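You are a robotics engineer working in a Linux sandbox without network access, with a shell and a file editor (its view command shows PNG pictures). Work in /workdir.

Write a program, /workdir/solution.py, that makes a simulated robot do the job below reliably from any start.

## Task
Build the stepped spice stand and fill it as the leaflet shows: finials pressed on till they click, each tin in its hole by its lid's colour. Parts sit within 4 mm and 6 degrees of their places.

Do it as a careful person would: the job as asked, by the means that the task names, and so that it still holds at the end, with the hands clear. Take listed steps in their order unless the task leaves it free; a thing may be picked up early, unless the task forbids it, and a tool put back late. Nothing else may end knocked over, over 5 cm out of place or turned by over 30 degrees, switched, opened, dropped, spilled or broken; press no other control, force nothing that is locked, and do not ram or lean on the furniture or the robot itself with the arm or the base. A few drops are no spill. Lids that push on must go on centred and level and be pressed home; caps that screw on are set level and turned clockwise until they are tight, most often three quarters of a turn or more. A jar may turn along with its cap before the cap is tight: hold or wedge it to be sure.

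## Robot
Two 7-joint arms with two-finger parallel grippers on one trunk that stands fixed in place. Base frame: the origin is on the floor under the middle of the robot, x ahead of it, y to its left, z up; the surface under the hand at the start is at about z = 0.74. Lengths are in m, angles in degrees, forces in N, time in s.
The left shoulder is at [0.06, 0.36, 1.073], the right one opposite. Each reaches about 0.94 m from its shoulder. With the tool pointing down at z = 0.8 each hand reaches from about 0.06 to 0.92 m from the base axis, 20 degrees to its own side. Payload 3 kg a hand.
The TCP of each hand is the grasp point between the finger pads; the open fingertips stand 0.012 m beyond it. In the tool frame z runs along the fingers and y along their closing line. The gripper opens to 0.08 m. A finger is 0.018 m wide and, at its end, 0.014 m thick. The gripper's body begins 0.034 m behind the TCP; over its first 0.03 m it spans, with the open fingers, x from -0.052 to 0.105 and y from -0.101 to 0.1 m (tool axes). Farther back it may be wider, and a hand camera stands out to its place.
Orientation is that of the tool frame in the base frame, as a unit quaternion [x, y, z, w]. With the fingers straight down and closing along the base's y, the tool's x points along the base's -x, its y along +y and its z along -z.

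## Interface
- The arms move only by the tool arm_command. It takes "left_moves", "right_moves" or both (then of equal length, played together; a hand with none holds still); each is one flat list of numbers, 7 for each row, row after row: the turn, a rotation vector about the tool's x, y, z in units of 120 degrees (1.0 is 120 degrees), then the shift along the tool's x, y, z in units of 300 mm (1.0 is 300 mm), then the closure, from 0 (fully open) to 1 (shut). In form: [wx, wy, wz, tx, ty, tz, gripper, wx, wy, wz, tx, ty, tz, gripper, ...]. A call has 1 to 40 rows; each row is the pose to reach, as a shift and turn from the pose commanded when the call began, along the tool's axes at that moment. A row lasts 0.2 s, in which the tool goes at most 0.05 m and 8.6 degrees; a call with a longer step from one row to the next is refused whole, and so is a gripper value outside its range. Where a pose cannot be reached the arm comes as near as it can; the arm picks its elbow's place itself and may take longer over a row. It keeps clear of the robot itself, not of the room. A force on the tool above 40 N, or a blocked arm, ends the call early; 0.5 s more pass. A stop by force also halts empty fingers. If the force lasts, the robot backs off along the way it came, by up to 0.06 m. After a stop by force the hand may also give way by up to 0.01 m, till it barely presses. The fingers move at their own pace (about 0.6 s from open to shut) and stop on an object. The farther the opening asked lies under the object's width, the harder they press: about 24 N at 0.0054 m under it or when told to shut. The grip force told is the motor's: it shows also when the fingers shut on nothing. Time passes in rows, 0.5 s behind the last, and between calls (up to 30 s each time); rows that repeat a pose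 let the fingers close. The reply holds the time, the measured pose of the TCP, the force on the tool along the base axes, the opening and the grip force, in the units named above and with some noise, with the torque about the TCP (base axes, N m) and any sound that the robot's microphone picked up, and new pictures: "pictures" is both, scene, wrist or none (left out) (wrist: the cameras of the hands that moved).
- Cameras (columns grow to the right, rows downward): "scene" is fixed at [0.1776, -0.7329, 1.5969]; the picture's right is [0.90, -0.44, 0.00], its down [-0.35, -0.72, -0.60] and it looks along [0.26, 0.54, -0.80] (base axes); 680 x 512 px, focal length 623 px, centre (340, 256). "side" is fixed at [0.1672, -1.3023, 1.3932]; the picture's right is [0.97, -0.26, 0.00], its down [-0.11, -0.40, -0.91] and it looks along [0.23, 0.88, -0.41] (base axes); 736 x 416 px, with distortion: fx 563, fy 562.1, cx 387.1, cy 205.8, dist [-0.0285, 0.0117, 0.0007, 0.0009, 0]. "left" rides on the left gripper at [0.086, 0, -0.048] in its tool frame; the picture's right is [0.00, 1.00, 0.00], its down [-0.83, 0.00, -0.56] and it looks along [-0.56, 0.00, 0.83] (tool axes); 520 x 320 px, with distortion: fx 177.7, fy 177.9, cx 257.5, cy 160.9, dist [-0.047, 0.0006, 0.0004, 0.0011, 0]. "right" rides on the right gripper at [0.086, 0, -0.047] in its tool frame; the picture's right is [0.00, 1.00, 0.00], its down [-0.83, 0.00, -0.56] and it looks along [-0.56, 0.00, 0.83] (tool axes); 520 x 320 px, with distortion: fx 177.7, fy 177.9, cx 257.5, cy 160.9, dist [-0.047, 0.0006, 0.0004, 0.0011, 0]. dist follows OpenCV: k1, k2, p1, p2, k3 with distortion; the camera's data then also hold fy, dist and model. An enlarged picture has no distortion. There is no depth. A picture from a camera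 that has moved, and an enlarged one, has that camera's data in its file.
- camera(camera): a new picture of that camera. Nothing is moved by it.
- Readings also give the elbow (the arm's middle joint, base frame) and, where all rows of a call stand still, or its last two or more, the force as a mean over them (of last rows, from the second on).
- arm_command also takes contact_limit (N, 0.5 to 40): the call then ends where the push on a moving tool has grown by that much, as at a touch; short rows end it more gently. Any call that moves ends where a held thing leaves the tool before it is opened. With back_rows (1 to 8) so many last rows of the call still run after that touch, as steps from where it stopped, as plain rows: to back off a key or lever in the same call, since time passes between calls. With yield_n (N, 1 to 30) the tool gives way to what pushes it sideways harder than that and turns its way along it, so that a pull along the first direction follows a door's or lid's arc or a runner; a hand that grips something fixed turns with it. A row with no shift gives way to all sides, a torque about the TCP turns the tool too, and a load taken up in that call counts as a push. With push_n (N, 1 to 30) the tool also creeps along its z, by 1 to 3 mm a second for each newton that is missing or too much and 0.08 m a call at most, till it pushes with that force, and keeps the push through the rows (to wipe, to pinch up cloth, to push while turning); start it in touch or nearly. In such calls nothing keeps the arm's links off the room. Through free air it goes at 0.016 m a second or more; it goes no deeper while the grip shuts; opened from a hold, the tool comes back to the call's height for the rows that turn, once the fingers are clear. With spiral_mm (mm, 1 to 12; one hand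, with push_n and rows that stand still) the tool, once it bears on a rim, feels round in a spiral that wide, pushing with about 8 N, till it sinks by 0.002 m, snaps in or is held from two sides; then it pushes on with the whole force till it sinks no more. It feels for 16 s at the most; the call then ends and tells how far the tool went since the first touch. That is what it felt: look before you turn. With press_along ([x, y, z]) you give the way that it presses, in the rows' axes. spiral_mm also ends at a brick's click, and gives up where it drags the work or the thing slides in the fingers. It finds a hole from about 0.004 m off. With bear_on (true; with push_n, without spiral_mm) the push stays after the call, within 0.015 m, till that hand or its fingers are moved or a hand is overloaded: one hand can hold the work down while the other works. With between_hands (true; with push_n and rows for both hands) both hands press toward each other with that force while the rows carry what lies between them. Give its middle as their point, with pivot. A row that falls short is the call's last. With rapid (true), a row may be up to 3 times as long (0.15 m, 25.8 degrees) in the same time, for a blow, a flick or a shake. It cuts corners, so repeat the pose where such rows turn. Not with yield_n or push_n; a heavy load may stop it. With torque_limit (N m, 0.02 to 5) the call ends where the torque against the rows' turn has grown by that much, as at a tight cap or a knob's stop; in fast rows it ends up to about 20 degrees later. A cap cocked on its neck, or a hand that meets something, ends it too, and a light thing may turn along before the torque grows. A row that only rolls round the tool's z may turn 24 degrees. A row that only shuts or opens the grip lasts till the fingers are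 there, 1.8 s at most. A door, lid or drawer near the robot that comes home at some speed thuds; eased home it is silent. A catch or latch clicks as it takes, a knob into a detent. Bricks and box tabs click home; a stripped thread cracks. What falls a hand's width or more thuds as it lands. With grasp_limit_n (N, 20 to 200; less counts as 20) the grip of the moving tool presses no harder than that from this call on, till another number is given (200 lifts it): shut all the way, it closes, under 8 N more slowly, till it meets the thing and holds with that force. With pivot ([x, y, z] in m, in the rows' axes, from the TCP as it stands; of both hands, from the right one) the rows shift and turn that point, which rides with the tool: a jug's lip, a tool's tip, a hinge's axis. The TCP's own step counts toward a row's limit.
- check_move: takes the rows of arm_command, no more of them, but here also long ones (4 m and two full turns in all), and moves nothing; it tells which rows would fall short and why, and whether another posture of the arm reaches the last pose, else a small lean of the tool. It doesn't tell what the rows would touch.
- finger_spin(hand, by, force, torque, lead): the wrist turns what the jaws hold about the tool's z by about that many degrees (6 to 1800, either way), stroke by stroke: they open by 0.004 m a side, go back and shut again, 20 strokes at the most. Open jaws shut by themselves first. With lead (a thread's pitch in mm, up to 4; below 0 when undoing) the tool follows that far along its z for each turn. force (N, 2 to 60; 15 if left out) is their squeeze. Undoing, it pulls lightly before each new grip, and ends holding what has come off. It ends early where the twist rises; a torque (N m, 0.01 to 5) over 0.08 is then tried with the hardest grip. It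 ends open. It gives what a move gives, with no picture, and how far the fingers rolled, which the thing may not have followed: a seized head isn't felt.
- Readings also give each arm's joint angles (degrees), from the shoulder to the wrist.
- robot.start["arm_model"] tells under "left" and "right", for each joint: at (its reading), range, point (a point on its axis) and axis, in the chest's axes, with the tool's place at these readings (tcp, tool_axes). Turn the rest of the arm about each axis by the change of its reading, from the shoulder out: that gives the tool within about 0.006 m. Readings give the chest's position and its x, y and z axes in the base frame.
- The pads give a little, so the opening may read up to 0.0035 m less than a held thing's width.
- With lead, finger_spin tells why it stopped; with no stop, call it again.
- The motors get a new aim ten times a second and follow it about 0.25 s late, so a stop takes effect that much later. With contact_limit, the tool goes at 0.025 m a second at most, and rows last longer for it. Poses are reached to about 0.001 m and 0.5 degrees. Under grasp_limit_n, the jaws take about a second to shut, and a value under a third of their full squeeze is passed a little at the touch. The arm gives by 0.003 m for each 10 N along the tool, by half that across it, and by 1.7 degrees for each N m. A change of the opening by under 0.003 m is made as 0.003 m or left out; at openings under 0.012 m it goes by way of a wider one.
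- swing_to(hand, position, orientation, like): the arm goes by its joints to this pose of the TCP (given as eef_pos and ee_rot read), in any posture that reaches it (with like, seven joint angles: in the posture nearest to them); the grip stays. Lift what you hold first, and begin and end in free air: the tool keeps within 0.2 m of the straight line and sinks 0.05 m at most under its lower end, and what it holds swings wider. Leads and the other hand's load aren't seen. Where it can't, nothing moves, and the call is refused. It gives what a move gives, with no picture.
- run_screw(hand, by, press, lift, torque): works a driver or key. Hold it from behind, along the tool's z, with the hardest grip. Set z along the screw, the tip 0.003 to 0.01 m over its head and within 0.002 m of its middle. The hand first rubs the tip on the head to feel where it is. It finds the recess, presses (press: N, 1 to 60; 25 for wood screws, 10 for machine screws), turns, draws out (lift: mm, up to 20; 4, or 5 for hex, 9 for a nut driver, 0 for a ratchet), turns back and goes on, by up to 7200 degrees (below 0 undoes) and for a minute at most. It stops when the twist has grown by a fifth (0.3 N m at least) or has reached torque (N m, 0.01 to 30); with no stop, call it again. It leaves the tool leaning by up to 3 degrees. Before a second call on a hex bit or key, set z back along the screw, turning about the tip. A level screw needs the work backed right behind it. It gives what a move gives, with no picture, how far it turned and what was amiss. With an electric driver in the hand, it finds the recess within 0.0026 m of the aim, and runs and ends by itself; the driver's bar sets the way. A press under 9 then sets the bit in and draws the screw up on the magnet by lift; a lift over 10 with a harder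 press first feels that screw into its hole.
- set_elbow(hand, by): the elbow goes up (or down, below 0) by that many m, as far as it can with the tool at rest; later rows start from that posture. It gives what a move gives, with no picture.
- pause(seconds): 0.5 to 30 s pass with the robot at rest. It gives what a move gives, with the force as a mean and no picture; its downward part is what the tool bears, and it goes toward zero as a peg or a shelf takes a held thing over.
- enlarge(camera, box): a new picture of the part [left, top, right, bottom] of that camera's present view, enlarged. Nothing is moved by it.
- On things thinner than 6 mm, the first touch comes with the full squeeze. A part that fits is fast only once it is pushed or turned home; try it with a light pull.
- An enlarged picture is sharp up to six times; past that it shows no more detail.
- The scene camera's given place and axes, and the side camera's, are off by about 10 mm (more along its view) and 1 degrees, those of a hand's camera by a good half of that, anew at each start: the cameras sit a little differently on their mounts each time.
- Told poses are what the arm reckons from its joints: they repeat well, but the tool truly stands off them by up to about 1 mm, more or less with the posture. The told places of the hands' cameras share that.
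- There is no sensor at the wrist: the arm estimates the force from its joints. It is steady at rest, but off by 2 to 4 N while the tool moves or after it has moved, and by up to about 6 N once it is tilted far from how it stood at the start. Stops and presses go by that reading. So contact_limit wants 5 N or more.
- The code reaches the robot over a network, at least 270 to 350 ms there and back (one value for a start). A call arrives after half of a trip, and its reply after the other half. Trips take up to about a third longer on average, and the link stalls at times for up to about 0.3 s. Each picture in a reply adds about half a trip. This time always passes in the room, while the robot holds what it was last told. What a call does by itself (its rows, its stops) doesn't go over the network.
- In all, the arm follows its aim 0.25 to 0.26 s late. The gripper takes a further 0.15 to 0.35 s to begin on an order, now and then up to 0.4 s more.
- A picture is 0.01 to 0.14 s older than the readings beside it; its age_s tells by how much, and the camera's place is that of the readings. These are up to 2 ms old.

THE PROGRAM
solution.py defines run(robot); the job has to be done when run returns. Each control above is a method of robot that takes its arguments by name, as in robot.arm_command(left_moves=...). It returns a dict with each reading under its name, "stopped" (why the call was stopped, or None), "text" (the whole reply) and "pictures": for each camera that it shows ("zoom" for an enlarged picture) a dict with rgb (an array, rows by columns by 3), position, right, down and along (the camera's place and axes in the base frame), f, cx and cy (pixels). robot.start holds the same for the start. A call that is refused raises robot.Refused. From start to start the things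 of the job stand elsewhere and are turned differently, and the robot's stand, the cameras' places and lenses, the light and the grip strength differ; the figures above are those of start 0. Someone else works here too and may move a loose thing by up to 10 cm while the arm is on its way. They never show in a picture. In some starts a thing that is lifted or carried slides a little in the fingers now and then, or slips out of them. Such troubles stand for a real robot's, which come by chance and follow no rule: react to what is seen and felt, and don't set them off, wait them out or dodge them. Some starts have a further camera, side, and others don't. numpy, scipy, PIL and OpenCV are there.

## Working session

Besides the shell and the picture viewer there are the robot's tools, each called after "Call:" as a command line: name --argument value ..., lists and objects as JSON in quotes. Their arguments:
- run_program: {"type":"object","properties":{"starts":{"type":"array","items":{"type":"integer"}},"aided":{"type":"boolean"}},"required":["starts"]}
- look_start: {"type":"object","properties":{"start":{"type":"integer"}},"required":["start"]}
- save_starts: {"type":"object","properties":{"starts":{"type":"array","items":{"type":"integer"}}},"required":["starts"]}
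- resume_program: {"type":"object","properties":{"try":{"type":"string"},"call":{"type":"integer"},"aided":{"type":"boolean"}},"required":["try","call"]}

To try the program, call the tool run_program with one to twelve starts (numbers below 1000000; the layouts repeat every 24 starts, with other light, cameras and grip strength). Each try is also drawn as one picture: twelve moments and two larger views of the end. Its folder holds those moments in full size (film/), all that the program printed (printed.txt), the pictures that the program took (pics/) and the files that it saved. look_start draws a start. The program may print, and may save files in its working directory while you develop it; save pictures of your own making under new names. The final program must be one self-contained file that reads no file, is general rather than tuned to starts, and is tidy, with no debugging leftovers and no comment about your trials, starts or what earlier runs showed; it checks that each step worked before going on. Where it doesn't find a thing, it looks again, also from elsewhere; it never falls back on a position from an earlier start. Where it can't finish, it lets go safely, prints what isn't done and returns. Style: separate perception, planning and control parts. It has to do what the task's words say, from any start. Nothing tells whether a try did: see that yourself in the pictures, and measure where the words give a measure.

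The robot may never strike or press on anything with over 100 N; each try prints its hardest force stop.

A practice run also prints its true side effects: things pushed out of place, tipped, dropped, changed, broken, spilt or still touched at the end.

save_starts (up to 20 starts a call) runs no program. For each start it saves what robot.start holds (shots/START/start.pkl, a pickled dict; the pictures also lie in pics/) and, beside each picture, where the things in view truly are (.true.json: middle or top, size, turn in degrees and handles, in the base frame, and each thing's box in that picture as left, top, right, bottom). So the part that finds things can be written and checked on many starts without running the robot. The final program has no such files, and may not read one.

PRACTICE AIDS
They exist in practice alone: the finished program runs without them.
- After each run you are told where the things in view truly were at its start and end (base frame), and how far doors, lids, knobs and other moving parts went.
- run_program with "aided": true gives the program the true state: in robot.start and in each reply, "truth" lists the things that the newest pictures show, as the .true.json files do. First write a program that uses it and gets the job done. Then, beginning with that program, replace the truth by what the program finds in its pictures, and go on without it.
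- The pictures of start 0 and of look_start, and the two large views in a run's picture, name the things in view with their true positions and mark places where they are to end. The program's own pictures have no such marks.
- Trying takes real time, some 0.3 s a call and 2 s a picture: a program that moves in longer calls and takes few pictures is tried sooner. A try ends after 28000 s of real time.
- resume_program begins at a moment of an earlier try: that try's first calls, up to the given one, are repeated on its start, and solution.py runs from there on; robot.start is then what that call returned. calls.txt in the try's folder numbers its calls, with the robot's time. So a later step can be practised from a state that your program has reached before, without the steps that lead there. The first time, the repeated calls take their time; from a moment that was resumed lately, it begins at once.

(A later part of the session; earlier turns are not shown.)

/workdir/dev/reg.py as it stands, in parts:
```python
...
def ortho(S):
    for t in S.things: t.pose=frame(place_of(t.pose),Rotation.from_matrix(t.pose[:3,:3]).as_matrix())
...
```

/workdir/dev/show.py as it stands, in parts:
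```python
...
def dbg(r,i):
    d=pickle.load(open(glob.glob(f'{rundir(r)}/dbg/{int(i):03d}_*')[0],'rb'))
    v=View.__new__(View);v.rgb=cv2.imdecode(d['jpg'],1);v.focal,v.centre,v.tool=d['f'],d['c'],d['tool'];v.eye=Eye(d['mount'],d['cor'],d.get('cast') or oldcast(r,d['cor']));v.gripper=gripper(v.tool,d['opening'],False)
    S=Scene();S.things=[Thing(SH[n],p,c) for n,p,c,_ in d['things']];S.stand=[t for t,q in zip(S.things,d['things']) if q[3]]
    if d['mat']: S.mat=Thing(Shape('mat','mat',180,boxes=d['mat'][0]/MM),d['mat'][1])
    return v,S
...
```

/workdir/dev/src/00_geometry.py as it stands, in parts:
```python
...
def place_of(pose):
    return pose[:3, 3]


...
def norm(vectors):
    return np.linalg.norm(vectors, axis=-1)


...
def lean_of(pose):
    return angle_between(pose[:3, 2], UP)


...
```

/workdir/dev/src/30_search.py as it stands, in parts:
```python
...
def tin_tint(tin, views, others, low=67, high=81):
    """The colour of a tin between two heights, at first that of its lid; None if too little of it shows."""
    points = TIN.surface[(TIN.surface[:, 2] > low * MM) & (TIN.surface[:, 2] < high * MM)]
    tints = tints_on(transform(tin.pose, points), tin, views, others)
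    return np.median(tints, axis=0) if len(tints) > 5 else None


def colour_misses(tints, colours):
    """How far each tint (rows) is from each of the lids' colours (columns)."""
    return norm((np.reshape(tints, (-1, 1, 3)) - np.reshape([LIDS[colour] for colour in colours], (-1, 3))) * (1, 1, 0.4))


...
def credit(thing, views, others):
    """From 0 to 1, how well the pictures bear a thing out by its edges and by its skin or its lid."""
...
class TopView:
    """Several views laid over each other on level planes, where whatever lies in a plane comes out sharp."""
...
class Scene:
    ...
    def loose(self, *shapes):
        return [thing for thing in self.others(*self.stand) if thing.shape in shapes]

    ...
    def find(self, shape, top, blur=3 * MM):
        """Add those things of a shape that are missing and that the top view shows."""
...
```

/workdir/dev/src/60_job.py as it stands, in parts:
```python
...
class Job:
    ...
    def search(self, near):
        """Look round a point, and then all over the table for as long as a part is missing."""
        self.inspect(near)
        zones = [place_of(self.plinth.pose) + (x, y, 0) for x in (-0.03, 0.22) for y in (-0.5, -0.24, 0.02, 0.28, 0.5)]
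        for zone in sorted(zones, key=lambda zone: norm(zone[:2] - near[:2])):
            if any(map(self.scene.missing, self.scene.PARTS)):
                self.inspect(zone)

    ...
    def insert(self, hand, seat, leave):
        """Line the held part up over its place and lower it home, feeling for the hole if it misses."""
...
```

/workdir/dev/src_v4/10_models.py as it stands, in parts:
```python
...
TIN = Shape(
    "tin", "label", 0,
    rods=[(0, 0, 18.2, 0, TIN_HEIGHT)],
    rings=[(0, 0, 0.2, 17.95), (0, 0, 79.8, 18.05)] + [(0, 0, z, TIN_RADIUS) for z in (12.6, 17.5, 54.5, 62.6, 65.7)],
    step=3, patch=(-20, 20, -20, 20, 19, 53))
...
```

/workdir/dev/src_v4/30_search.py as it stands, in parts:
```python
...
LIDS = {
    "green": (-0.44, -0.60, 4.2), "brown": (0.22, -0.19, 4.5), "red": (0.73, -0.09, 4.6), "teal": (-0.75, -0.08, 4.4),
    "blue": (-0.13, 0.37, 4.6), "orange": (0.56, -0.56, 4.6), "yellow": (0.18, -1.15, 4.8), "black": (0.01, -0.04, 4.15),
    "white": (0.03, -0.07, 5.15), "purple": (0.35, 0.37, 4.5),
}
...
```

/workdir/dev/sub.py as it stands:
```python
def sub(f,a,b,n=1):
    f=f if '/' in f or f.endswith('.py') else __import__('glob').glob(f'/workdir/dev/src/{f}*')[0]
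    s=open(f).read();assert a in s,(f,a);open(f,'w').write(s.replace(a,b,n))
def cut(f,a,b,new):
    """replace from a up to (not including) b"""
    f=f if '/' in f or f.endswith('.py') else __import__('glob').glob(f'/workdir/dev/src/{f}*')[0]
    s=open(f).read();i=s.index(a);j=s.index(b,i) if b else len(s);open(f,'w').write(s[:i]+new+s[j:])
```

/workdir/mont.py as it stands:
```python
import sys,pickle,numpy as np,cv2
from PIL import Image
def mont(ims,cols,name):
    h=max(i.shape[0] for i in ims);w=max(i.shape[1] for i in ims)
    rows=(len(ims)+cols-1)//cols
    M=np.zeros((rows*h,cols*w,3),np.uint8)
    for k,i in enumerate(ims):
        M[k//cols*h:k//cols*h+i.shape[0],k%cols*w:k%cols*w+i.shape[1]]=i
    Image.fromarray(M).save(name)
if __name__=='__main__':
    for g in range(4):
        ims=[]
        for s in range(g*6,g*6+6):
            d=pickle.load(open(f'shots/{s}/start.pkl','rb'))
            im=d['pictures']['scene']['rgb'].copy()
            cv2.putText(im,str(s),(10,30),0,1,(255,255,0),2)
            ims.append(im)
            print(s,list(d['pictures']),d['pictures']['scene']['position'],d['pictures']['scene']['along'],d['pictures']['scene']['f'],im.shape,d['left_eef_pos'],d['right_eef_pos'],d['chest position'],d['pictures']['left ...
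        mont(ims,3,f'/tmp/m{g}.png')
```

```bash
echo BASE; sort /tmp/r0[ab].txt | grep DIFF | cut -c1-250; echo NEW; sort /tmp/r1[ab].txt | grep DIFF | cut -c1-250; cat /workdir/dev/reg.py
```

```text
BASE
033_start48 108 DIFF 0s [('purple tin', [385.0, 34.0, 892.0], 1, 0.78)] ('was', []) {'tin': 1}
033_start48 111 DIFF 0s [('purple tin', [385.0, 34.0, 892.0], 1, 0.77)] ('was', []) {'tin': 1}
034_start0 324 DIFF 4s [('teal tin', [437.0, -118.0, 847.0], 1, 0.74)] ('was', []) {'tin': 9}
034_start2 45 DIFF 21s [('holed rail', [484.0, -81.0, 764.0], 0, 0.82)] ('was', [('holed rail', [484.0, -81.0, 764.0], 0), ('holed rail', [493.0, -81.0, 755.0], 1)]) 
034_start6 118 DIFF 10s [('riser block', [566.0, -165.0, 800.0], 12, 0.54)] ('was', [('riser block', [574.0, -153.0, 778.0], 3)]) {'finial': 1}
034_start6 141 DIFF 7s [('riser block', [566.0, -162.0, 798.0], 12, 0.55)] ('was', [('riser block', [569.0, -157.0, 795.0], 18)]) 
034_start6 145 DIFF 7s [('riser block', [567.0, -164.0, 798.0], 12, 0.52)] ('was', [('riser block', [574.0, -151.0, 777.0], 2)]) 
034_start6 31 DIFF 11s [] ('was', [('riser block', [569.0, -184.0, 784.0], 13)]) {'finial': 2}
034_start6 43 DIFF 11s [('riser block', [569.0, -168.0, 797.0], 18, 0.53)] ('was', [('riser block', [567.0, -161.0, 799.0], 11)]) {'finial': 1}
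034_start6 65 DIFF 11s [('riser block', [567.0, -165.0, 798.0], 12, 0.54)] ('was', [('riser block', [569.0, -150.0, 796.0], 17)]) {'finial': 1}
NEW
019_start2 26 DIFF 34s [('stepped side', [372.0, -271.0, 771.0], 112, 0.86)] ('was', []) {'stepped side': 1}
019_start3 26 DIFF 70s [('stepped side', [411.0, -227.0, 771.0], 111, 0.84)] ('was', []) {'stepped side': 1}
019_start7 26 DIFF 64s [('stepped side', [428.0, -203.0, 789.0], 74, 0.74)] ('was', []) {'stepped side': 1}
033_start41 101 DIFF 4s [] ('was', [('yellow tin', [724.0, 387.0, 757.0], 90)]) 
033_start48 108 DIFF 21s [('purple tin', [385.0, 34.0, 892.0], 1, 0.78)] ('was', []) {'tin': 1}
033_start50 66 DIFF 7s [('finial', [592.0, -255.0, 764.0], 0, 0.68)] ('was', []) {'finial': 1}
034_start0 321 DIFF 17s [('purple tin', [363.0, -178.0, 839.0], 50, 0.85), ('white tin', [376.0, -115.0, 811.0], 0, 0.67)] ('was', [('white tin', [376.0, -116.0, 811.0], 0)]) {'tin': 9}
"""reg.py out [pattern] : redo saved inspections in which something was missing"""
from show import *
import re,os,ast
def ortho(S):
    for t in S.things: t.pose=frame(place_of(t.pose),Rotation.from_matrix(t.pose[:3,:3]).as_matrix())
def cases(pat):
    for d in sorted(sum((glob.glob('/workdir/runs/'+p) for p in pat.split(',')),[])):
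        if not os.path.exists(d+'/trace.txt'): continue
        blank=0
        for l in open(d+'/trace.txt'):
            m=re.search(r'INSPECT \[(.*?)\] gone (\[.*?\]) new (\[.*\]) missing (\{.*\}) #(\d+)',l)
            if not m: continue
            new=ast.literal_eval(m[3]);miss=ast.literal_eval(m[4]);blank=0 if new or not miss else blank+1
            if new or (miss and blank<=1): yield os.path.basename(d),int(m[5]),np.array(m[1].split(),float),new,miss
def redo(run,i,spot,new):
    V=[dbg(run,k)[0] for k in range(i,i+3)];S=dbg(run,i)[1];ortho(S)
    for n,p,_ in new: S.things.remove(min((t for t in S.things if t.name==n),key=lambda t:norm(t.middle*1e3-p)))
    b=list(S.things);top=TopView(V,spot,(0.19,0.22))
    for sh in S.KIT: S.find(sh,top)
    S.name_tins(V)
    return V,S,[t for t in S.things if t not in b]
if __name__=='__main__':
    C=list(cases(sys.argv[2]));k,n=map(int,sys.argv[3].split('/')) if len(sys.argv)>3 else (0,1)
    with open(sys.argv[1],'w') as f:
        for run,i,spot,new,miss in C[k::n]:
            t0=time.time();V,S,got=redo(run,i,spot,new)
            same=len(got)==len(new) and all(any(t.name==a and norm(t.middle*1e3-p)<4 for a,p,_ in new) for t in got)
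            print(run,i,'same' if same else 'DIFF',f'{time.time()-t0:.0f}s',[(t.name,(t.middle*1e3).round().tolist(),round(lean_of(t.pose)),round(float(credit(t,V,S.things)),2)) for t in got],'' if same else ('was',new),miss or '',file=f,flush=True)
```

```bash
cd /workdir/dev; export OMP_NUM_THREADS=1; W=220 ./tr 033_start41 "INSPECT" 30; W=220 ./tr 033_start50 "INSPECT|TROUB" 12; python3 show.py 033_start41 101 102 103
```

```text
 155.5 c81 INSPECT [0.69 -0.41] gone [] new [('riser block', [685.0, -415.0, 769.0], 1)] missing {} #31
 155.5 c83 TAKE riser block right 2.8 [0. 0. 23.] at [685.4 -414.92 769.18] lean 1 -23 90
 160.3 c84 arm r 7 [-106.6 -90.2 220.9] -> [686.1 -414.6 818.] F [-1.3, 1.1, -0.3] w 0.0701 0.0 q [-5, 35, 0, 108, -2, 38, 20]
 164.3 c87 arm r 10 [-0. 0.4 43.4] {'contact_limit': 10} -> [686.5 -415. 774.6] F [-1.2, 0.5, 0.0] w 0.0701 0.2 q [-6, 40, 1, 108, 0, 32, 18]
 166.6 c88 arm r 2 [0. 0. 0.] -> [686.3 -414.9 774.6] F [-1.2, 0.4, -0.3] w 0.0558 42.8 q [-6, 40, 0, 108, 0, 32, 18]
 166.6 c88 TOOK riser block moved [0.61 -0.26 -0.22 -0.28 -1.39 -0.08] cr 0.99 #34
 171.4 c89 arm r 20 [274.2 285.3 -109.4] -> [544.9 -45. 884.5] F [-0.9, 2.4, -2.0] w 0.0558 43.2 q [8, 22, 26, 121, -15, 40, -46]
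 172.5 c90 arm r 1 [0. 0. 0.] -> [545. -45.5 883.8] F [-0.2, 2.5, -1.9] w 0.0558 42.8 q [8, 22, 26, 121, -15, 39, -47]
 172.5 c92 sight riser slid [0.89 -0.38 0. 0.24 0.2 0.03] stand [0. 0. 0. 0.] goal [0. 0. 0. 0.] off [0.32 -2.28 89.41 -0.11 -0.44 -0.] cr 0.92 0.0 #36
 175.7 c93 arm r 6 [-0.9 0.9 70.4] -> [543.7 -44. 813.5] F [-0.4, 0.7, -1.5] w 0.0558 43.0 q [9, 32, 23, 120, -22, 33, -42]
 175.7 c95 sight riser slid [-0.06 -0.02 0.07 0.02 0.07 0.01] stand [-0.29 1.5 0.16 0.17] goal [-0.29 1.59 0.17 0.17] off [-0.83 -2.51 19.16 -0.01 0.07 -0.23] cr 0.86 0.93 #38
 180.0 c96 arm r 11 [-1.2 0.1 23.8] {'contact_limit': 7} -> [544. -43.4 794.8] F [-0.9, 1.7, -1.3] w 0.0558 42.7 q [10, 34, 22, 119, -23, 31, -41] stopped in row 11 (right hand): LIM
 180.0 c96 INSERTED riser [0.32 -0.38 -0.08 -0.06 0.13 -0.25]
 181.7 c97 arm r 2 [0. 0. 0.] -> [544.1 -43.3 794.9] F [-1.0, 1.6, 0.8] w 0.062 0.0 q [10, 34, 22, 119, -23, 31, -41]
 183.6 c98 arm r 5 [-0.2 0.2 -47.] -> [543.6 -43.1 842.] F [-1.1, 0.8, -0.9] w 0.062 0.1 q [8, 28, 25, 120, -20, 35, -44]
 183.6 c100 SEATED riser True [-0.23 0.48 -0.25 0.09 -0.03 0.01] 0.87 #40 cpu 27
 183.6 c102 TAKE holed rail right 2.2 [0. 0. 14.2] at [647.42 -44.43 755.8] lean 0 -180 0
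 189.8 c103 arm r 15 [1.8 -104. 45.9] -> [647.7 -44.4 795.4] F [0.1, 0.8, 0.0] w 0.0778 0.1 q [-2, 50, 35, 97, -38, 45, -130]
 193.3 c106 arm r 7 [-1.4 1.3 29.5] {'contact_limit': 10} -> [646.6 -46. 765.5] F [-1.1, 1.9, 2.1] w 0.0778 0.1 q [-1, 53, 33, 96, -39, 43, -129]
 195.3 c107 arm r 2 [0. 0. 0.] -> [646.5 -46. 765.2] F [-0.8, 2.1, 1.2] w 0.0626 42.8 q [-1, 53, 33, 96, -39, 43, -129]
 195.3 c107 TOOK holed rail moved [-1.21 -1.2 0.47 0.13 -0.09 0.01] cr 0.96 #42
 200.3 c108 arm r 20 [-114. -0.3 -131.5] -> [531.7 -45.8 897.5] F [0.2, 0.5, -0.3] w 0.0626 42.7 q [10, 19, 24, 123, -12, 40, -14]
 203.2 c109 arm r 10 [28.9 41. 38.1] -> [481.6 -46.3 858.9] F [-1.1, 0.3, -0.3] w 0.0626 43.3 q [20, 17, 16, 132, -10, 32, 43]
 203.2 c111 sight front rail slid [0.05 -0.31 -0.73 -0.12 -0.13 -0.01] stand [0.26 -0.43 -0.11 0.09] goal [0.21 -0.5 -0.11 0.11] off [-1. -0.65 43.43 -0.16 -0.21 0.07] cr 0.86 0.79 #44
 206.0 c112 arm r 3 [-0.3 0.2 20.7] -> [481.9 -45.8 837.9] F [-0.7, 0.9, 0.0] w 0.0626 42.9 q [20, 20, 15, 132, -11, 29, 45]
 206.0 c114 sight front rail slid [-0.06 -0.16 -0.05 -0.05 0.03 0.04] stand [0.24 0.17 0.03 -0.06] goal [0.33 0.19 0.02 -0.05] off [-0.55 -0.39 22.78 -0.11 -0.18 0.08] cr 0.93 0.86 #46
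 210.8 c115 arm r 13 [-0.3 0.4 27.9] {'contact_limit': 7} -> [482.2 -44.9 815.] F [-1.0, 1.2, 0.4] w 0.0626 42.7 q [21, 24, 14, 131, -13, 26, 46] stopped in row 13 (right hand): LIM
 210.8 c115 INSERTED front rail [-0.02 0.57 -0.22 -0.1 -0.11 0.11]
 212.5 c116 arm r 2 [0. 0. 0.] -> [482.3 -45. 815.] F [-1.1, 1.0, 0.2] w 0.0728 0.1 q [21, 24, 14, 131, -13, 26, 46]
 214.2 c117 arm r 4 [0.1 -0.1 -35.] -> [482.1 -45. 850.4] F [-1.2, 0.9, -1.6] w 0.0728 0.1 q [20, 19, 16, 132, -10, 31, 44]
 306.7 c176 TROUBLE bring no way to take the back right finial
 314.3 c177 arm r 14 [363.4 10.3 -155.7] -> [390.9 -313.5 1060.] F [-0.2, 1.7, 0.2] w 0.0251 0.1 q [0, -26, 6, 144, 5, 80, 4]
 316.7 c179 arm r 5 [-114.6 90.3 -37.3] -> [512. -223.2 1059.8] F [-0.1, -0.1, 0.5] w 0.0251 0.2 q [3, -2, 12, 120, 5, 79, 13]
 319.0 c181 arm r 5 [114.3 90. 37.1] -> [391.5 -132.8 1060.1] F [0.4, 1.0, -0.5] w 0.0251 0.1 q [10, -16, 19, 135, 14, 77, 23]
 319.0 c182 INSPECT [0.42 -0.22] gone ['finial'] new [] missing {'finial': 1} #66
 326.3 c183 arm r 8 [88.5 -285.3 28.8] -> [298.6 -418.8 1060.5] F [1.1, 0.4, 1.3] w 0.0251 0.0 q [-5, -44, -5, 157, -6, 85, -7]
 328.6 c185 arm r 5 [-114.1 90.1 -37.] -> [419.2 -328.3 1060.2] F [-0.1, -0.3, 0.5] w 0.0251 0.1 q [2, -21, 2, 140, 2, 79, 3]
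 330.9 c187 arm r 5 [114.3 90. 37.2] -> [298.5 -239. 1060.1] F [-0.1, 0.9, -0.7] w 0.0251 0.0 q [10, -41, 11, 155, 12, 84, 14]
 330.9 c188 INSPECT [0.33 -0.33] gone [] new [] missing {'finial': 1} #69
 336.7 c189 arm r 3 [-0. 80.1 -0.] -> [298. -158.5 1060.1] F [0.7, 0.4, -0.2] w 0.0251 0.1 q [14, -34, 18, 149, 19, 80, 22]
 339.0 c191 arm r 5 [-114.3 90. -37.2] -> [418.9 -68.5 1059.9] F [-0.2, 1.7, 0.6] w 0.0251 0.1 q [12, -6, 23, 124, 12, 76, 29]
 341.3 c193 arm r 5 [114.4 90. 37.] -> [297.8 21.5 1059.4] F [1.0, 1.5, 0.5] w 0.0251 0.2 q [20, -11, 31, 130, 20, 73, 42]
```

View /tmp/a.png

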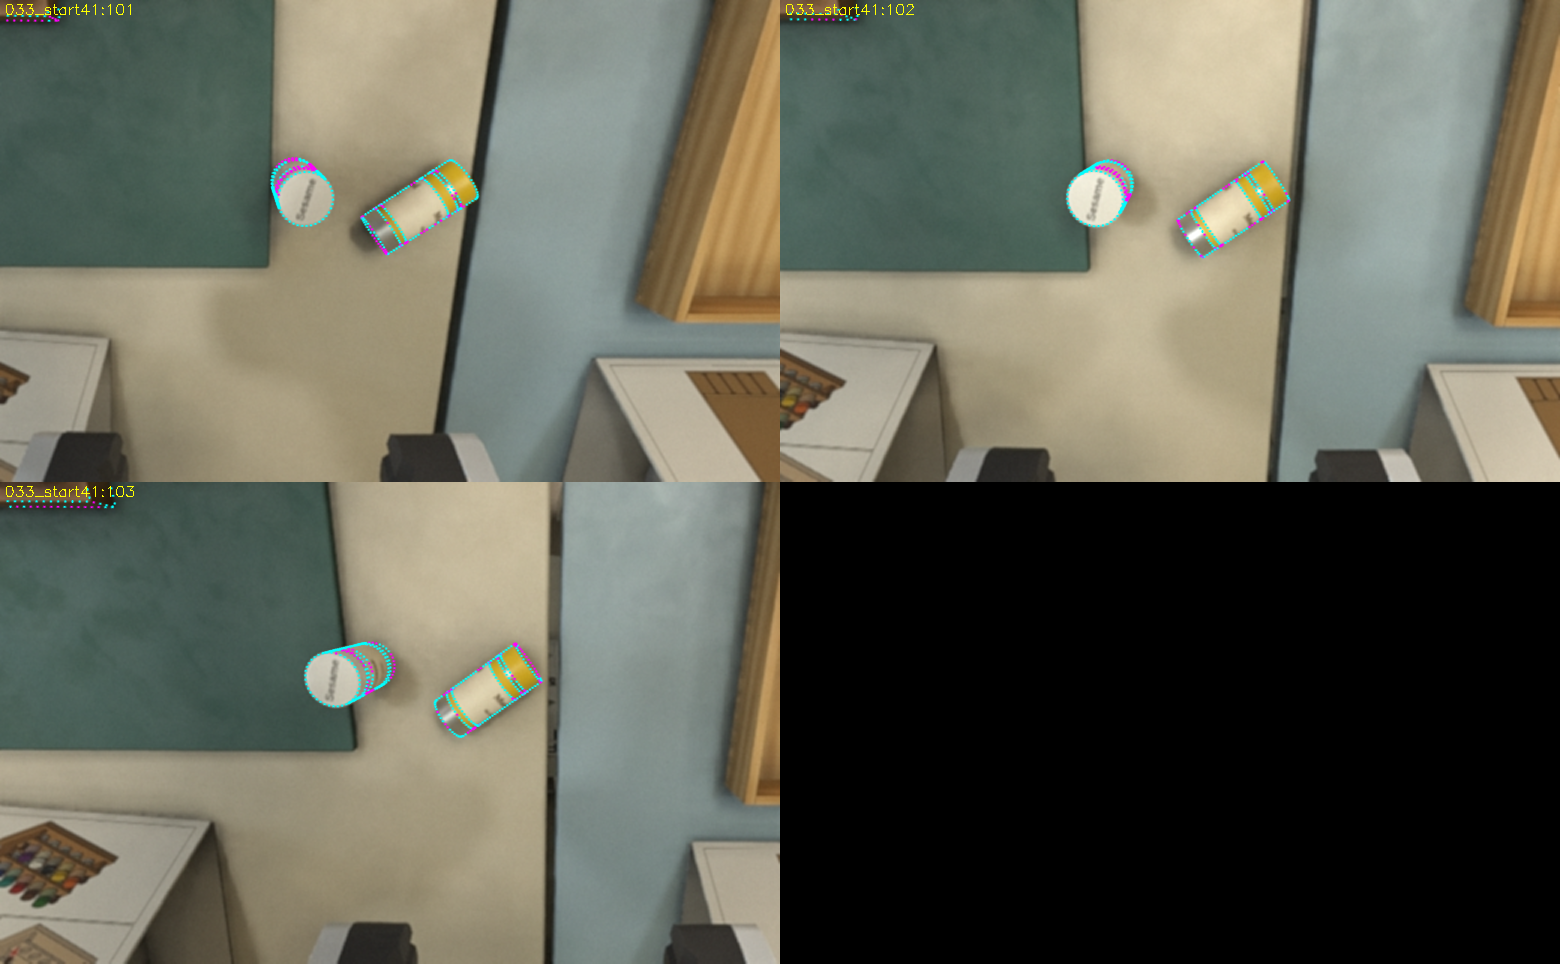

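```bash
cd /workdir/dev; export OMP_NUM_THREADS=1; cat show.py | head -50; cat > /tmp/q1.py <<'E'
import sys; sys.path.insert(0,'/workdir/dev')
from reg import *
run,i='033_start41',101
V=[dbg(run,k)[0] for k in range(i,i+3)];S=dbg(run,i)[1];ortho(S)
t=[t for t in S.things if t.name=='yellow tin'][0]
print('cast',V[0].eye.cast,'tint',tin_tint(t,V,S.things),credit(t,V,S.things))
S.things.remove(t)
top=TopView(V,np.array([0.72,0.39]),(0.19,0.22))
S.find(TIN,top)
print([(x.name,(x.middle*1e3).round(),tin_tint(x,V,S.things)) for x in S.things if x.shape is TIN and not x.colour])
E
python3 /tmp/q1.py; grep INSPECT /workdir/runs/033_start41/trace.txt | cut -c1-200
```

```text
"""show.py run ids... : overlay of saved beliefs"""
from off import *
SH={s.name:s for s in(PLINTH,SIDE,RISER,RAIL,FINIAL,TIN,LEAFLET)}
def rundir(r): return sorted(glob.glob(f'/workdir/runs/{r}' if '_' in str(r) else f'/workdir/runs/*_start{r}'))[-1]
_C={}
def oldcast(r,cor):
    """casts for runs saved before they were measured"""
    if r not in _C:
        _C[r]=[];ids=sorted(int(p.split('/')[-1][:3]) for p in glob.glob(f'{rundir(r)}/dbg/*survey*'));G={}
        for i in ids: v,S=dbg(r,i);G.setdefault(v.eye.correction.tobytes(),[]).append(v)
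        _C[r]=[(V[0].eye.correction,colour_cast(S.stand[0],V)) for V in G.values()]
    return next((c for k,c in _C[r] if np.allclose(k,cor)),(0.,0.,0.))
def dbg(r,i):
    d=pickle.load(open(glob.glob(f'{rundir(r)}/dbg/{int(i):03d}_*')[0],'rb'))
    v=View.__new__(View);v.rgb=cv2.imdecode(d['jpg'],1);v.focal,v.centre,v.tool=d['f'],d['c'],d['tool'];v.eye=Eye(d['mount'],d['cor'],d.get('cast') or oldcast(r,d['cor']));v.gripper=gripper(v.tool,d['opening'],False)
    S=Scene();S.things=[Thing(SH[n],p,c) for n,p,c,_ in d['things']];S.stand=[t for t,q in zip(S.things,d['things']) if q[3]]
    if d['mat']: S.mat=Thing(Shape('mat','mat',180,boxes=d['mat'][0]/MM),d['mat'][1])
    return v,S
if __name__=='__main__':
    ims=[];r=sys.argv[1];args=sys.argv[2:]
    for a in args:
        if ':' in a: r,a=a.split(':')
        v,S=dbg(r,a.rstrip('r'));im=draw(v,[] if a.endswith('r') else S.things,1.5 if len(args)<5 else 1);cv2.putText(im,f'{r}:{a}',(4,14),0,.5,(255,255,0));ims.append(im)
    mont(ims,2 if len(args)<5 else 3,'/tmp/a.png')
cast (np.float64(-0.01213193893432618), np.float64(-0.023833055496215838), np.float64(0.0)) tint [ 0.172 -0.678  4.884] 0.7476810513031619
[('tin', array([724., 387., 757.]), array([ 0.172, -0.68 ,  4.884]))]
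 155.5 c81 INSPECT [ 0.69 -0.41] gone [] new [('riser block', [685.0, -415.0, 769.0], 1)] missing {} #31
 537.0 c304 INSPECT [0.76 0.34] gone [] new [('yellow tin', [724.0, 387.0, 757.0], 90)] missing {} #101
 685.1 c380 INSPECT [ 0.51 -0.04] gone [] new [] missing {} #121
```

```bash
cd /workdir/dev; export OMP_NUM_THREADS=1; cat /tmp/t5.py | head -30; cat > /tmp/q2.py <<'E'
import sys; sys.path.insert(0,'/workdir/dev')
from reg import *
import collections
out=collections.defaultdict(list)
for d in sorted(sum((glob.glob('/workdir/runs/'+p) for p in ('031*','033*','041*')),[])):
    run=os.path.basename(d)
    if not os.path.exists(d+'/trace.txt'): continue
    ids=sorted(int(p.split('/')[-1][:3]) for p in glob.glob(f'{d}/dbg/*survey*'))
    if not ids: continue
    V=[dbg(run,k)[0] for k in ids];S=dbg(run,ids[-1])[1];ortho(S)
    V=[v for v in V if place_of(v.pose)[2]>1.1]
    sets=[(V,S)]
    for l in open(d+'/trace.txt'):
        m=re.search(r'INSPECT .* #(\d+)',l)
        if m and len(sets)<6:
            i=int(m[1]);S=dbg(run,i)[1];ortho(S);sets.append(([dbg(run,k)[0] for k in range(i,i+3)],S))
    for V,S in sets:
        for t in S.loose(TIN):
            if credit(t,V,S.things)>0.6 and (x:=tin_tint(t,V,S.things)) is not None:
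                out[t.colour].append((float(colour_misses(x,[t.colour])[0,0]),x.round(2).tolist(),round(lean_of(t.pose)),run))
for c,L in out.items():
    L.sort(reverse=True);print(c,len(L),LIDS[c],'median',np.median([l[1] for l in L],axis=0).round(2))
    for l in L[:4]: print('   ',round(l[0],2),np.round(l[1],2),*l[2:])
E
python3 /tmp/q2.py
```

```text
import sys;sys.path.insert(0,'/workdir/dev')
from show import *
import os
def survey_views(run):
    ids=sorted(int(os.path.basename(p)[:3]) for p in glob.glob(f'/workdir/runs/{run}/dbg/*survey*'))
    return [dbg(run,i)[0] for i in ids],dbg(run,ids[0])[1]
if __name__=='__main__':
    V,S=survey_views('041_start60');high=[v for v in V if v.pose[2,3]>1.1];print(len(V),len(high))
    top=TopView(high,S.stand[0].middle[:2]+(.08,-.04),(.3,.56),S.loose(LEAFLET))
    for s,p in top.guesses(FINIAL,0,MAT_Z,12):
        t=Thing(FINIAL,p);r=S.has_room(t,.0044);w,t=S.weigh(t,high,.003);print(round(s,2),t.middle,r,round(w,2),edge_support([t],high,S.things),[round(overlap(t,o)*1e3,1) for o in S.things if overlap(t,o)>0])
blue 39 (-0.13, 0.37, 4.6) median [-0.11  0.4   4.67]
    0.22 [-0.22  0.44  4.12] 89 031_start44
    0.2 [-0.21  0.45  4.19] 0 041_start63
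    0.17 [-0.07  0.3   4.96] 0 033_start52
    0.15 [-0.17  0.51  4.73] 1 033_start29
orange 46 (0.56, -0.56, 4.6) median [ 0.54 -0.55  4.75]
    0.17 [ 0.58 -0.72  4.77] 0 041_start64
    0.17 [ 0.49 -0.54  4.97] 0 031_start46
    0.16 [ 0.5  -0.55  4.98] 0 031_start29
    0.16 [ 0.5  -0.56  4.96] 0 031_start39
white 48 (0.03, -0.07, 5.15) median [ 0.04 -0.06  5.22]
    0.13 [0.01 0.   5.42] 0 031_start29
    0.12 [ 0.03 -0.04  5.44] 0 031_start29
    0.11 [ 0.01 -0.01  5.37] 0 031_start29
    0.11 [ 0.03 -0.05  5.41] 1 033_start29
yellow 43 (0.18, -1.15, 4.8) median [ 0.19 -1.14  4.84]
    0.47 [ 0.17 -0.68  4.88] 90 033_start41
    0.4 [ 0.18 -0.75  4.77] 90 041_start62
    0.4 [ 0.22 -0.83  4.2 ] 90 031_start41
    0.36 [ 0.2  -0.79  4.92] 90 033_start54
purple 54 (0.35, 0.37, 4.5) median [0.36 0.36 4.56]
    0.41 [0.6 0.7 4.5] 0 041_start64
    0.21 [0.44 0.54 4.69] 0 033_start54
    0.2 [0.26 0.25 4.17] 1 041_start59
    0.18 [0.43 0.53 4.53] 0 031_start42
teal 37 (-0.75, -0.08, 4.4) median [-0.73 -0.06  4.55]
    0.32 [-0.98  0.02  4.89] 0 033_start50
    0.2 [-0.55 -0.05  4.5 ] 2 041_start64
    0.2 [-0.76 -0.03  4.87] 0 031_start29
    0.18 [-0.76 -0.03  4.83] 0 031_start29
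green 41 (-0.44, -0.6, 4.2) median [-0.43 -0.57  4.38]
    0.17 [-0.44 -0.54  4.61] 1 031_start29
    0.16 [-0.44 -0.6   4.6 ] 0 031_start39
    0.15 [-0.44 -0.55  4.56] 1 031_start29
    0.15 [-0.42 -0.59  4.58] 1 033_start29
black 47 (0.01, -0.04, 4.15) median [ 0.03 -0.04  4.26]
    0.25 [ 0.12 -0.17  3.69] 90 031_start29
    0.2 [ 0.01 -0.02  3.64] 0 031_start42
    0.17 [ 0.05 -0.07  4.56] 0 033_start52
    0.16 [ 0.05 -0.05  4.55] 1 033_start29
brown 38 (0.22, -0.19, 4.5) median [ 0.24 -0.2   4.54]
    0.16 [ 0.31 -0.29  4.29] 90 033_start50
    0.14 [ 0.33 -0.27  4.36] 0 033_start55
    0.14 [ 0.29 -0.23  4.21] 1 041_start60
    0.14 [ 0.29 -0.22  4.21] 1 041_start60
red 40 (0.73, -0.09, 4.6) median [ 0.73 -0.1   4.61]
    0.49 [ 1.19 -0.1   4.21] 0 031_start42
    0.17 [ 0.88 -0.13  4.47] 0 033_start55
    0.16 [ 0.85 -0.1   4.33] 1 041_start60
    0.15 [ 0.84 -0.1   4.34] 1 041_start60
```

```bash
cd /workdir/dev; export OMP_NUM_THREADS=1; cat > /tmp/e.py <<'E'
import sys; sys.path.insert(0,'/workdir/dev')
from sub import *
sub('30','''    """How far each tint (rows) is from each of the lids' colours (columns)."""
    return norm((np.reshape(tints, (-1, 1, 3)) - np.reshape([LIDS[colour] for colour in colours], (-1, 3))) * (1, 1, 0.4))
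''','''    """How far each tint (rows) is from each lid's colour (columns), which the light may make paler or deeper."""
    tints, lids = np.reshape(tints, (-1, 1, 3)), np.reshape([LIDS[colour] for colour in colours], (-1, 3))
    return np.min([norm((tints - lids * (depth, depth, 1)) * (1, 1, 0.4)) + 0.3 * abs(depth - 1)
                   for depth in (0.7, 1, 1.3)], axis=0)
''')
E
python3 /tmp/e.py; cat build.sh; cat off.py | head -20; sort /tmp/r1[ab].txt | grep DIFF | cut -c1-250; wc -l /tmp/r1[ab].txt
```

```text
#!/bin/sh
# build.sh [extra files]: dev build with trace; build.sh final: clean build
cd /workdir/dev
if [ "$1" = final ]; then cat src/*.py > ../solution.py; else cat src/*.py trace.py "$@" > ../solution.py; fi
python3 -m py_compile ../solution.py && wc -l ../solution.py
"""offline helpers"""
import sys,glob,pickle,json,time
sys.path.insert(0,'/workdir')
from mont import mont
for _f in sorted(glob.glob('/workdir/dev/src/*.py')): exec(compile(open(_f).read(),_f,'exec'))
np.set_printoptions(precision=3,suppress=True,linewidth=170)
STARTS=[0,2,4,5,9,10,11,14,15,17,19,23]
def truth(s):
    T={}
    for c in ['scene','side','left','right']:
        for t in json.load(open(f'/workdir/shots/{s}/pics/000_{c}.true.json'))['things']: T[(t['name'],tuple(t['centre']))]=t
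    return list(T.values())
def load(s,cam=False):
    L=pickle.load(open(f'/workdir/runs/007_start{s}/log.pkl','rb'));d=pickle.load(open(f'/workdir/shots/{s}/start.pkl','rb'))
    eyes={}
    for a in('left','right'):
        T=frame(d[a+'_eef_pos'],Rotation.from_quat(d[a+'_ee_rot']).as_matrix())
        eyes[a]=Eye(inverse(T)@camera_pose(d['pictures'][a]))
    V={}
    for l in L: V.setdefault((l['arm'],l['tag']),[]).append(View(l['pic'],eyes[l['arm']],.08))
019_start2 26 DIFF 34s [('stepped side', [372.0, -271.0, 771.0], 112, 0.86)] ('was', []) {'stepped side': 1}
019_start3 26 DIFF 70s [('stepped side', [411.0, -227.0, 771.0], 111, 0.84)] ('was', []) {'stepped side': 1}
019_start7 26 DIFF 64s [('stepped side', [428.0, -203.0, 789.0], 74, 0.74)] ('was', []) {'stepped side': 1}
033_start41 101 DIFF 4s [] ('was', [('yellow tin', [724.0, 387.0, 757.0], 90)]) 
033_start48 108 DIFF 21s [('purple tin', [385.0, 34.0, 892.0], 1, 0.78)] ('was', []) {'tin': 1}
033_start50 66 DIFF 7s [('finial', [592.0, -255.0, 764.0], 0, 0.68)] ('was', []) {'finial': 1}
034_start0 321 DIFF 17s [('purple tin', [363.0, -178.0, 839.0], 50, 0.85), ('white tin', [376.0, -115.0, 811.0], 0, 0.67)] ('was', [('white tin', [376.0, -116.0, 811.0], 0)]) {'tin': 9}
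034_start0 324 DIFF 25s [('purple tin', [363.0, -178.0, 839.0], 50, 0.84), ('teal tin', [437.0, -118.0, 847.0], 1, 0.75)] ('was', []) {'tin': 9}
  43 /tmp/r1a.txt
  42 /tmp/r1b.txt
  85 total
```

```bash
cd /workdir/dev; export OMP_NUM_THREADS=1; python3 show.py 033_start50 66 67 68 034_start0:321 322 323; grep -E "INSPECT|TROUB" /workdir/runs/033_start50/trace.txt | cut -c1-200; grep -E "INSPECT|TROUB" /workdir/runs/034_start0/trace.txt | cut -c1-200 | tail -8
```

```text
 306.7 c176 TROUBLE bring no way to take the back right finial
 319.0 c182 INSPECT [ 0.42 -0.22] gone ['finial'] new [] missing {'finial': 1} #66
 330.9 c188 INSPECT [ 0.33 -0.33] gone [] new [] missing {'finial': 1} #69
 341.3 c194 INSPECT [ 0.33 -0.07] gone [] new [] missing {'finial': 1} #72
 354.3 c200 INSPECT [ 0.58 -0.33] gone [] new [('finial', [592.0, -256.0, 764.0], 0)] missing {} #75
 596.4 c325 TROUBLE insert the yellow tin slipped out of the fingers
 603.6 c331 INSPECT [0.42 0.07] gone [] new [('yellow tin', [446.0, 100.0, 792.0], 0)] missing {} #110
 719.9 c393 INSPECT [ 0.36 -0.09] gone [] new [] missing {} #129
2997.3 c1600 INSPECT [0.38 0.25] gone [] new [] missing {'tin': 10} #674
3011.3 c1607 INSPECT [ 0.63 -0.27] gone [] new [] missing {'tin': 10} #677
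3025.7 c1614 INSPECT [0.63 0.25] gone [] new [] missing {'tin': 10} #680
3037.3 c1621 INSPECT [ 0.38 -0.53] gone [] new [] missing {'tin': 10} #683
3050.4 c1628 INSPECT [0.38 0.47] gone [] new [] missing {'tin': 10} #686
3062.1 c1635 INSPECT [ 0.63 -0.53] gone [] new [] missing {'tin': 10} #689
3074.2 c1642 INSPECT [0.63 0.47] gone [] new [] missing {'tin': 10} #692
3085.1 c1648 INSPECT [ 0.41 -0.03] gone [] new [] missing {'tin': 10} #695
```

View /tmp/a.png

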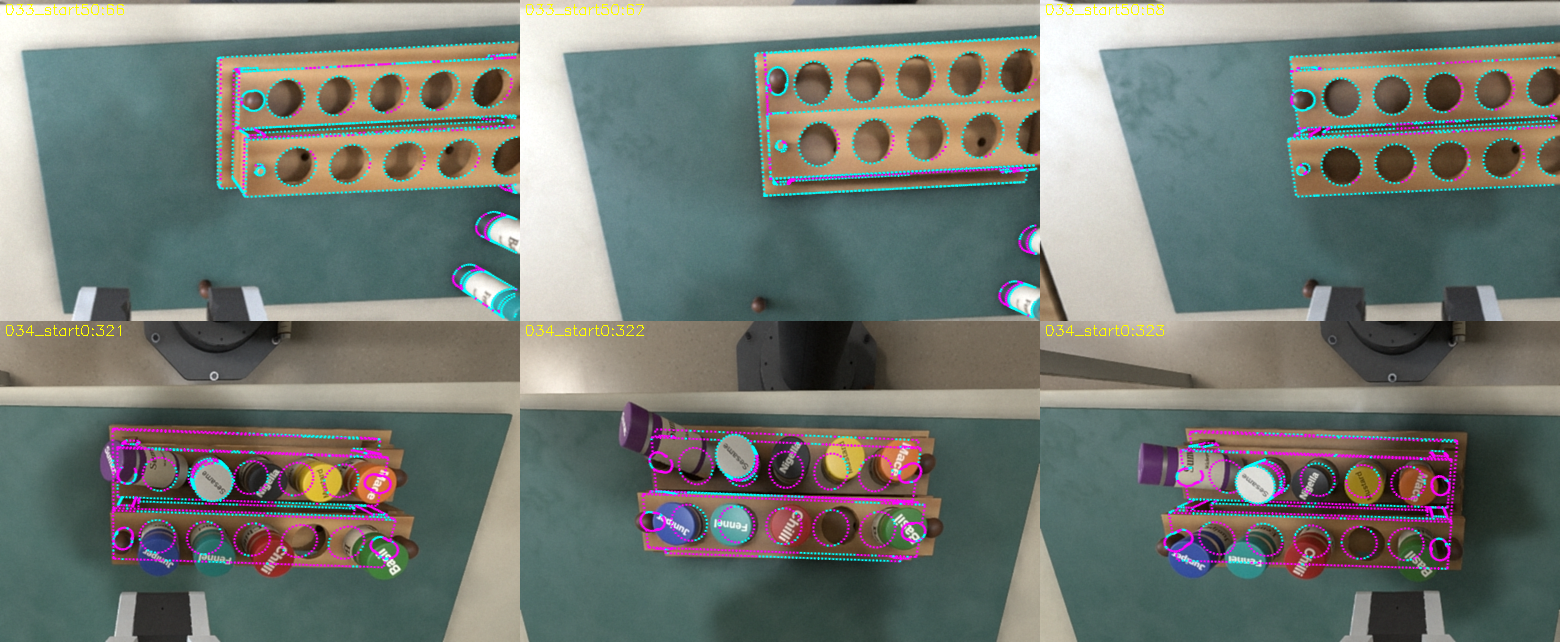

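```bash
cd /workdir/dev; ./build.sh
```

```text
2037 ../solution.py
```

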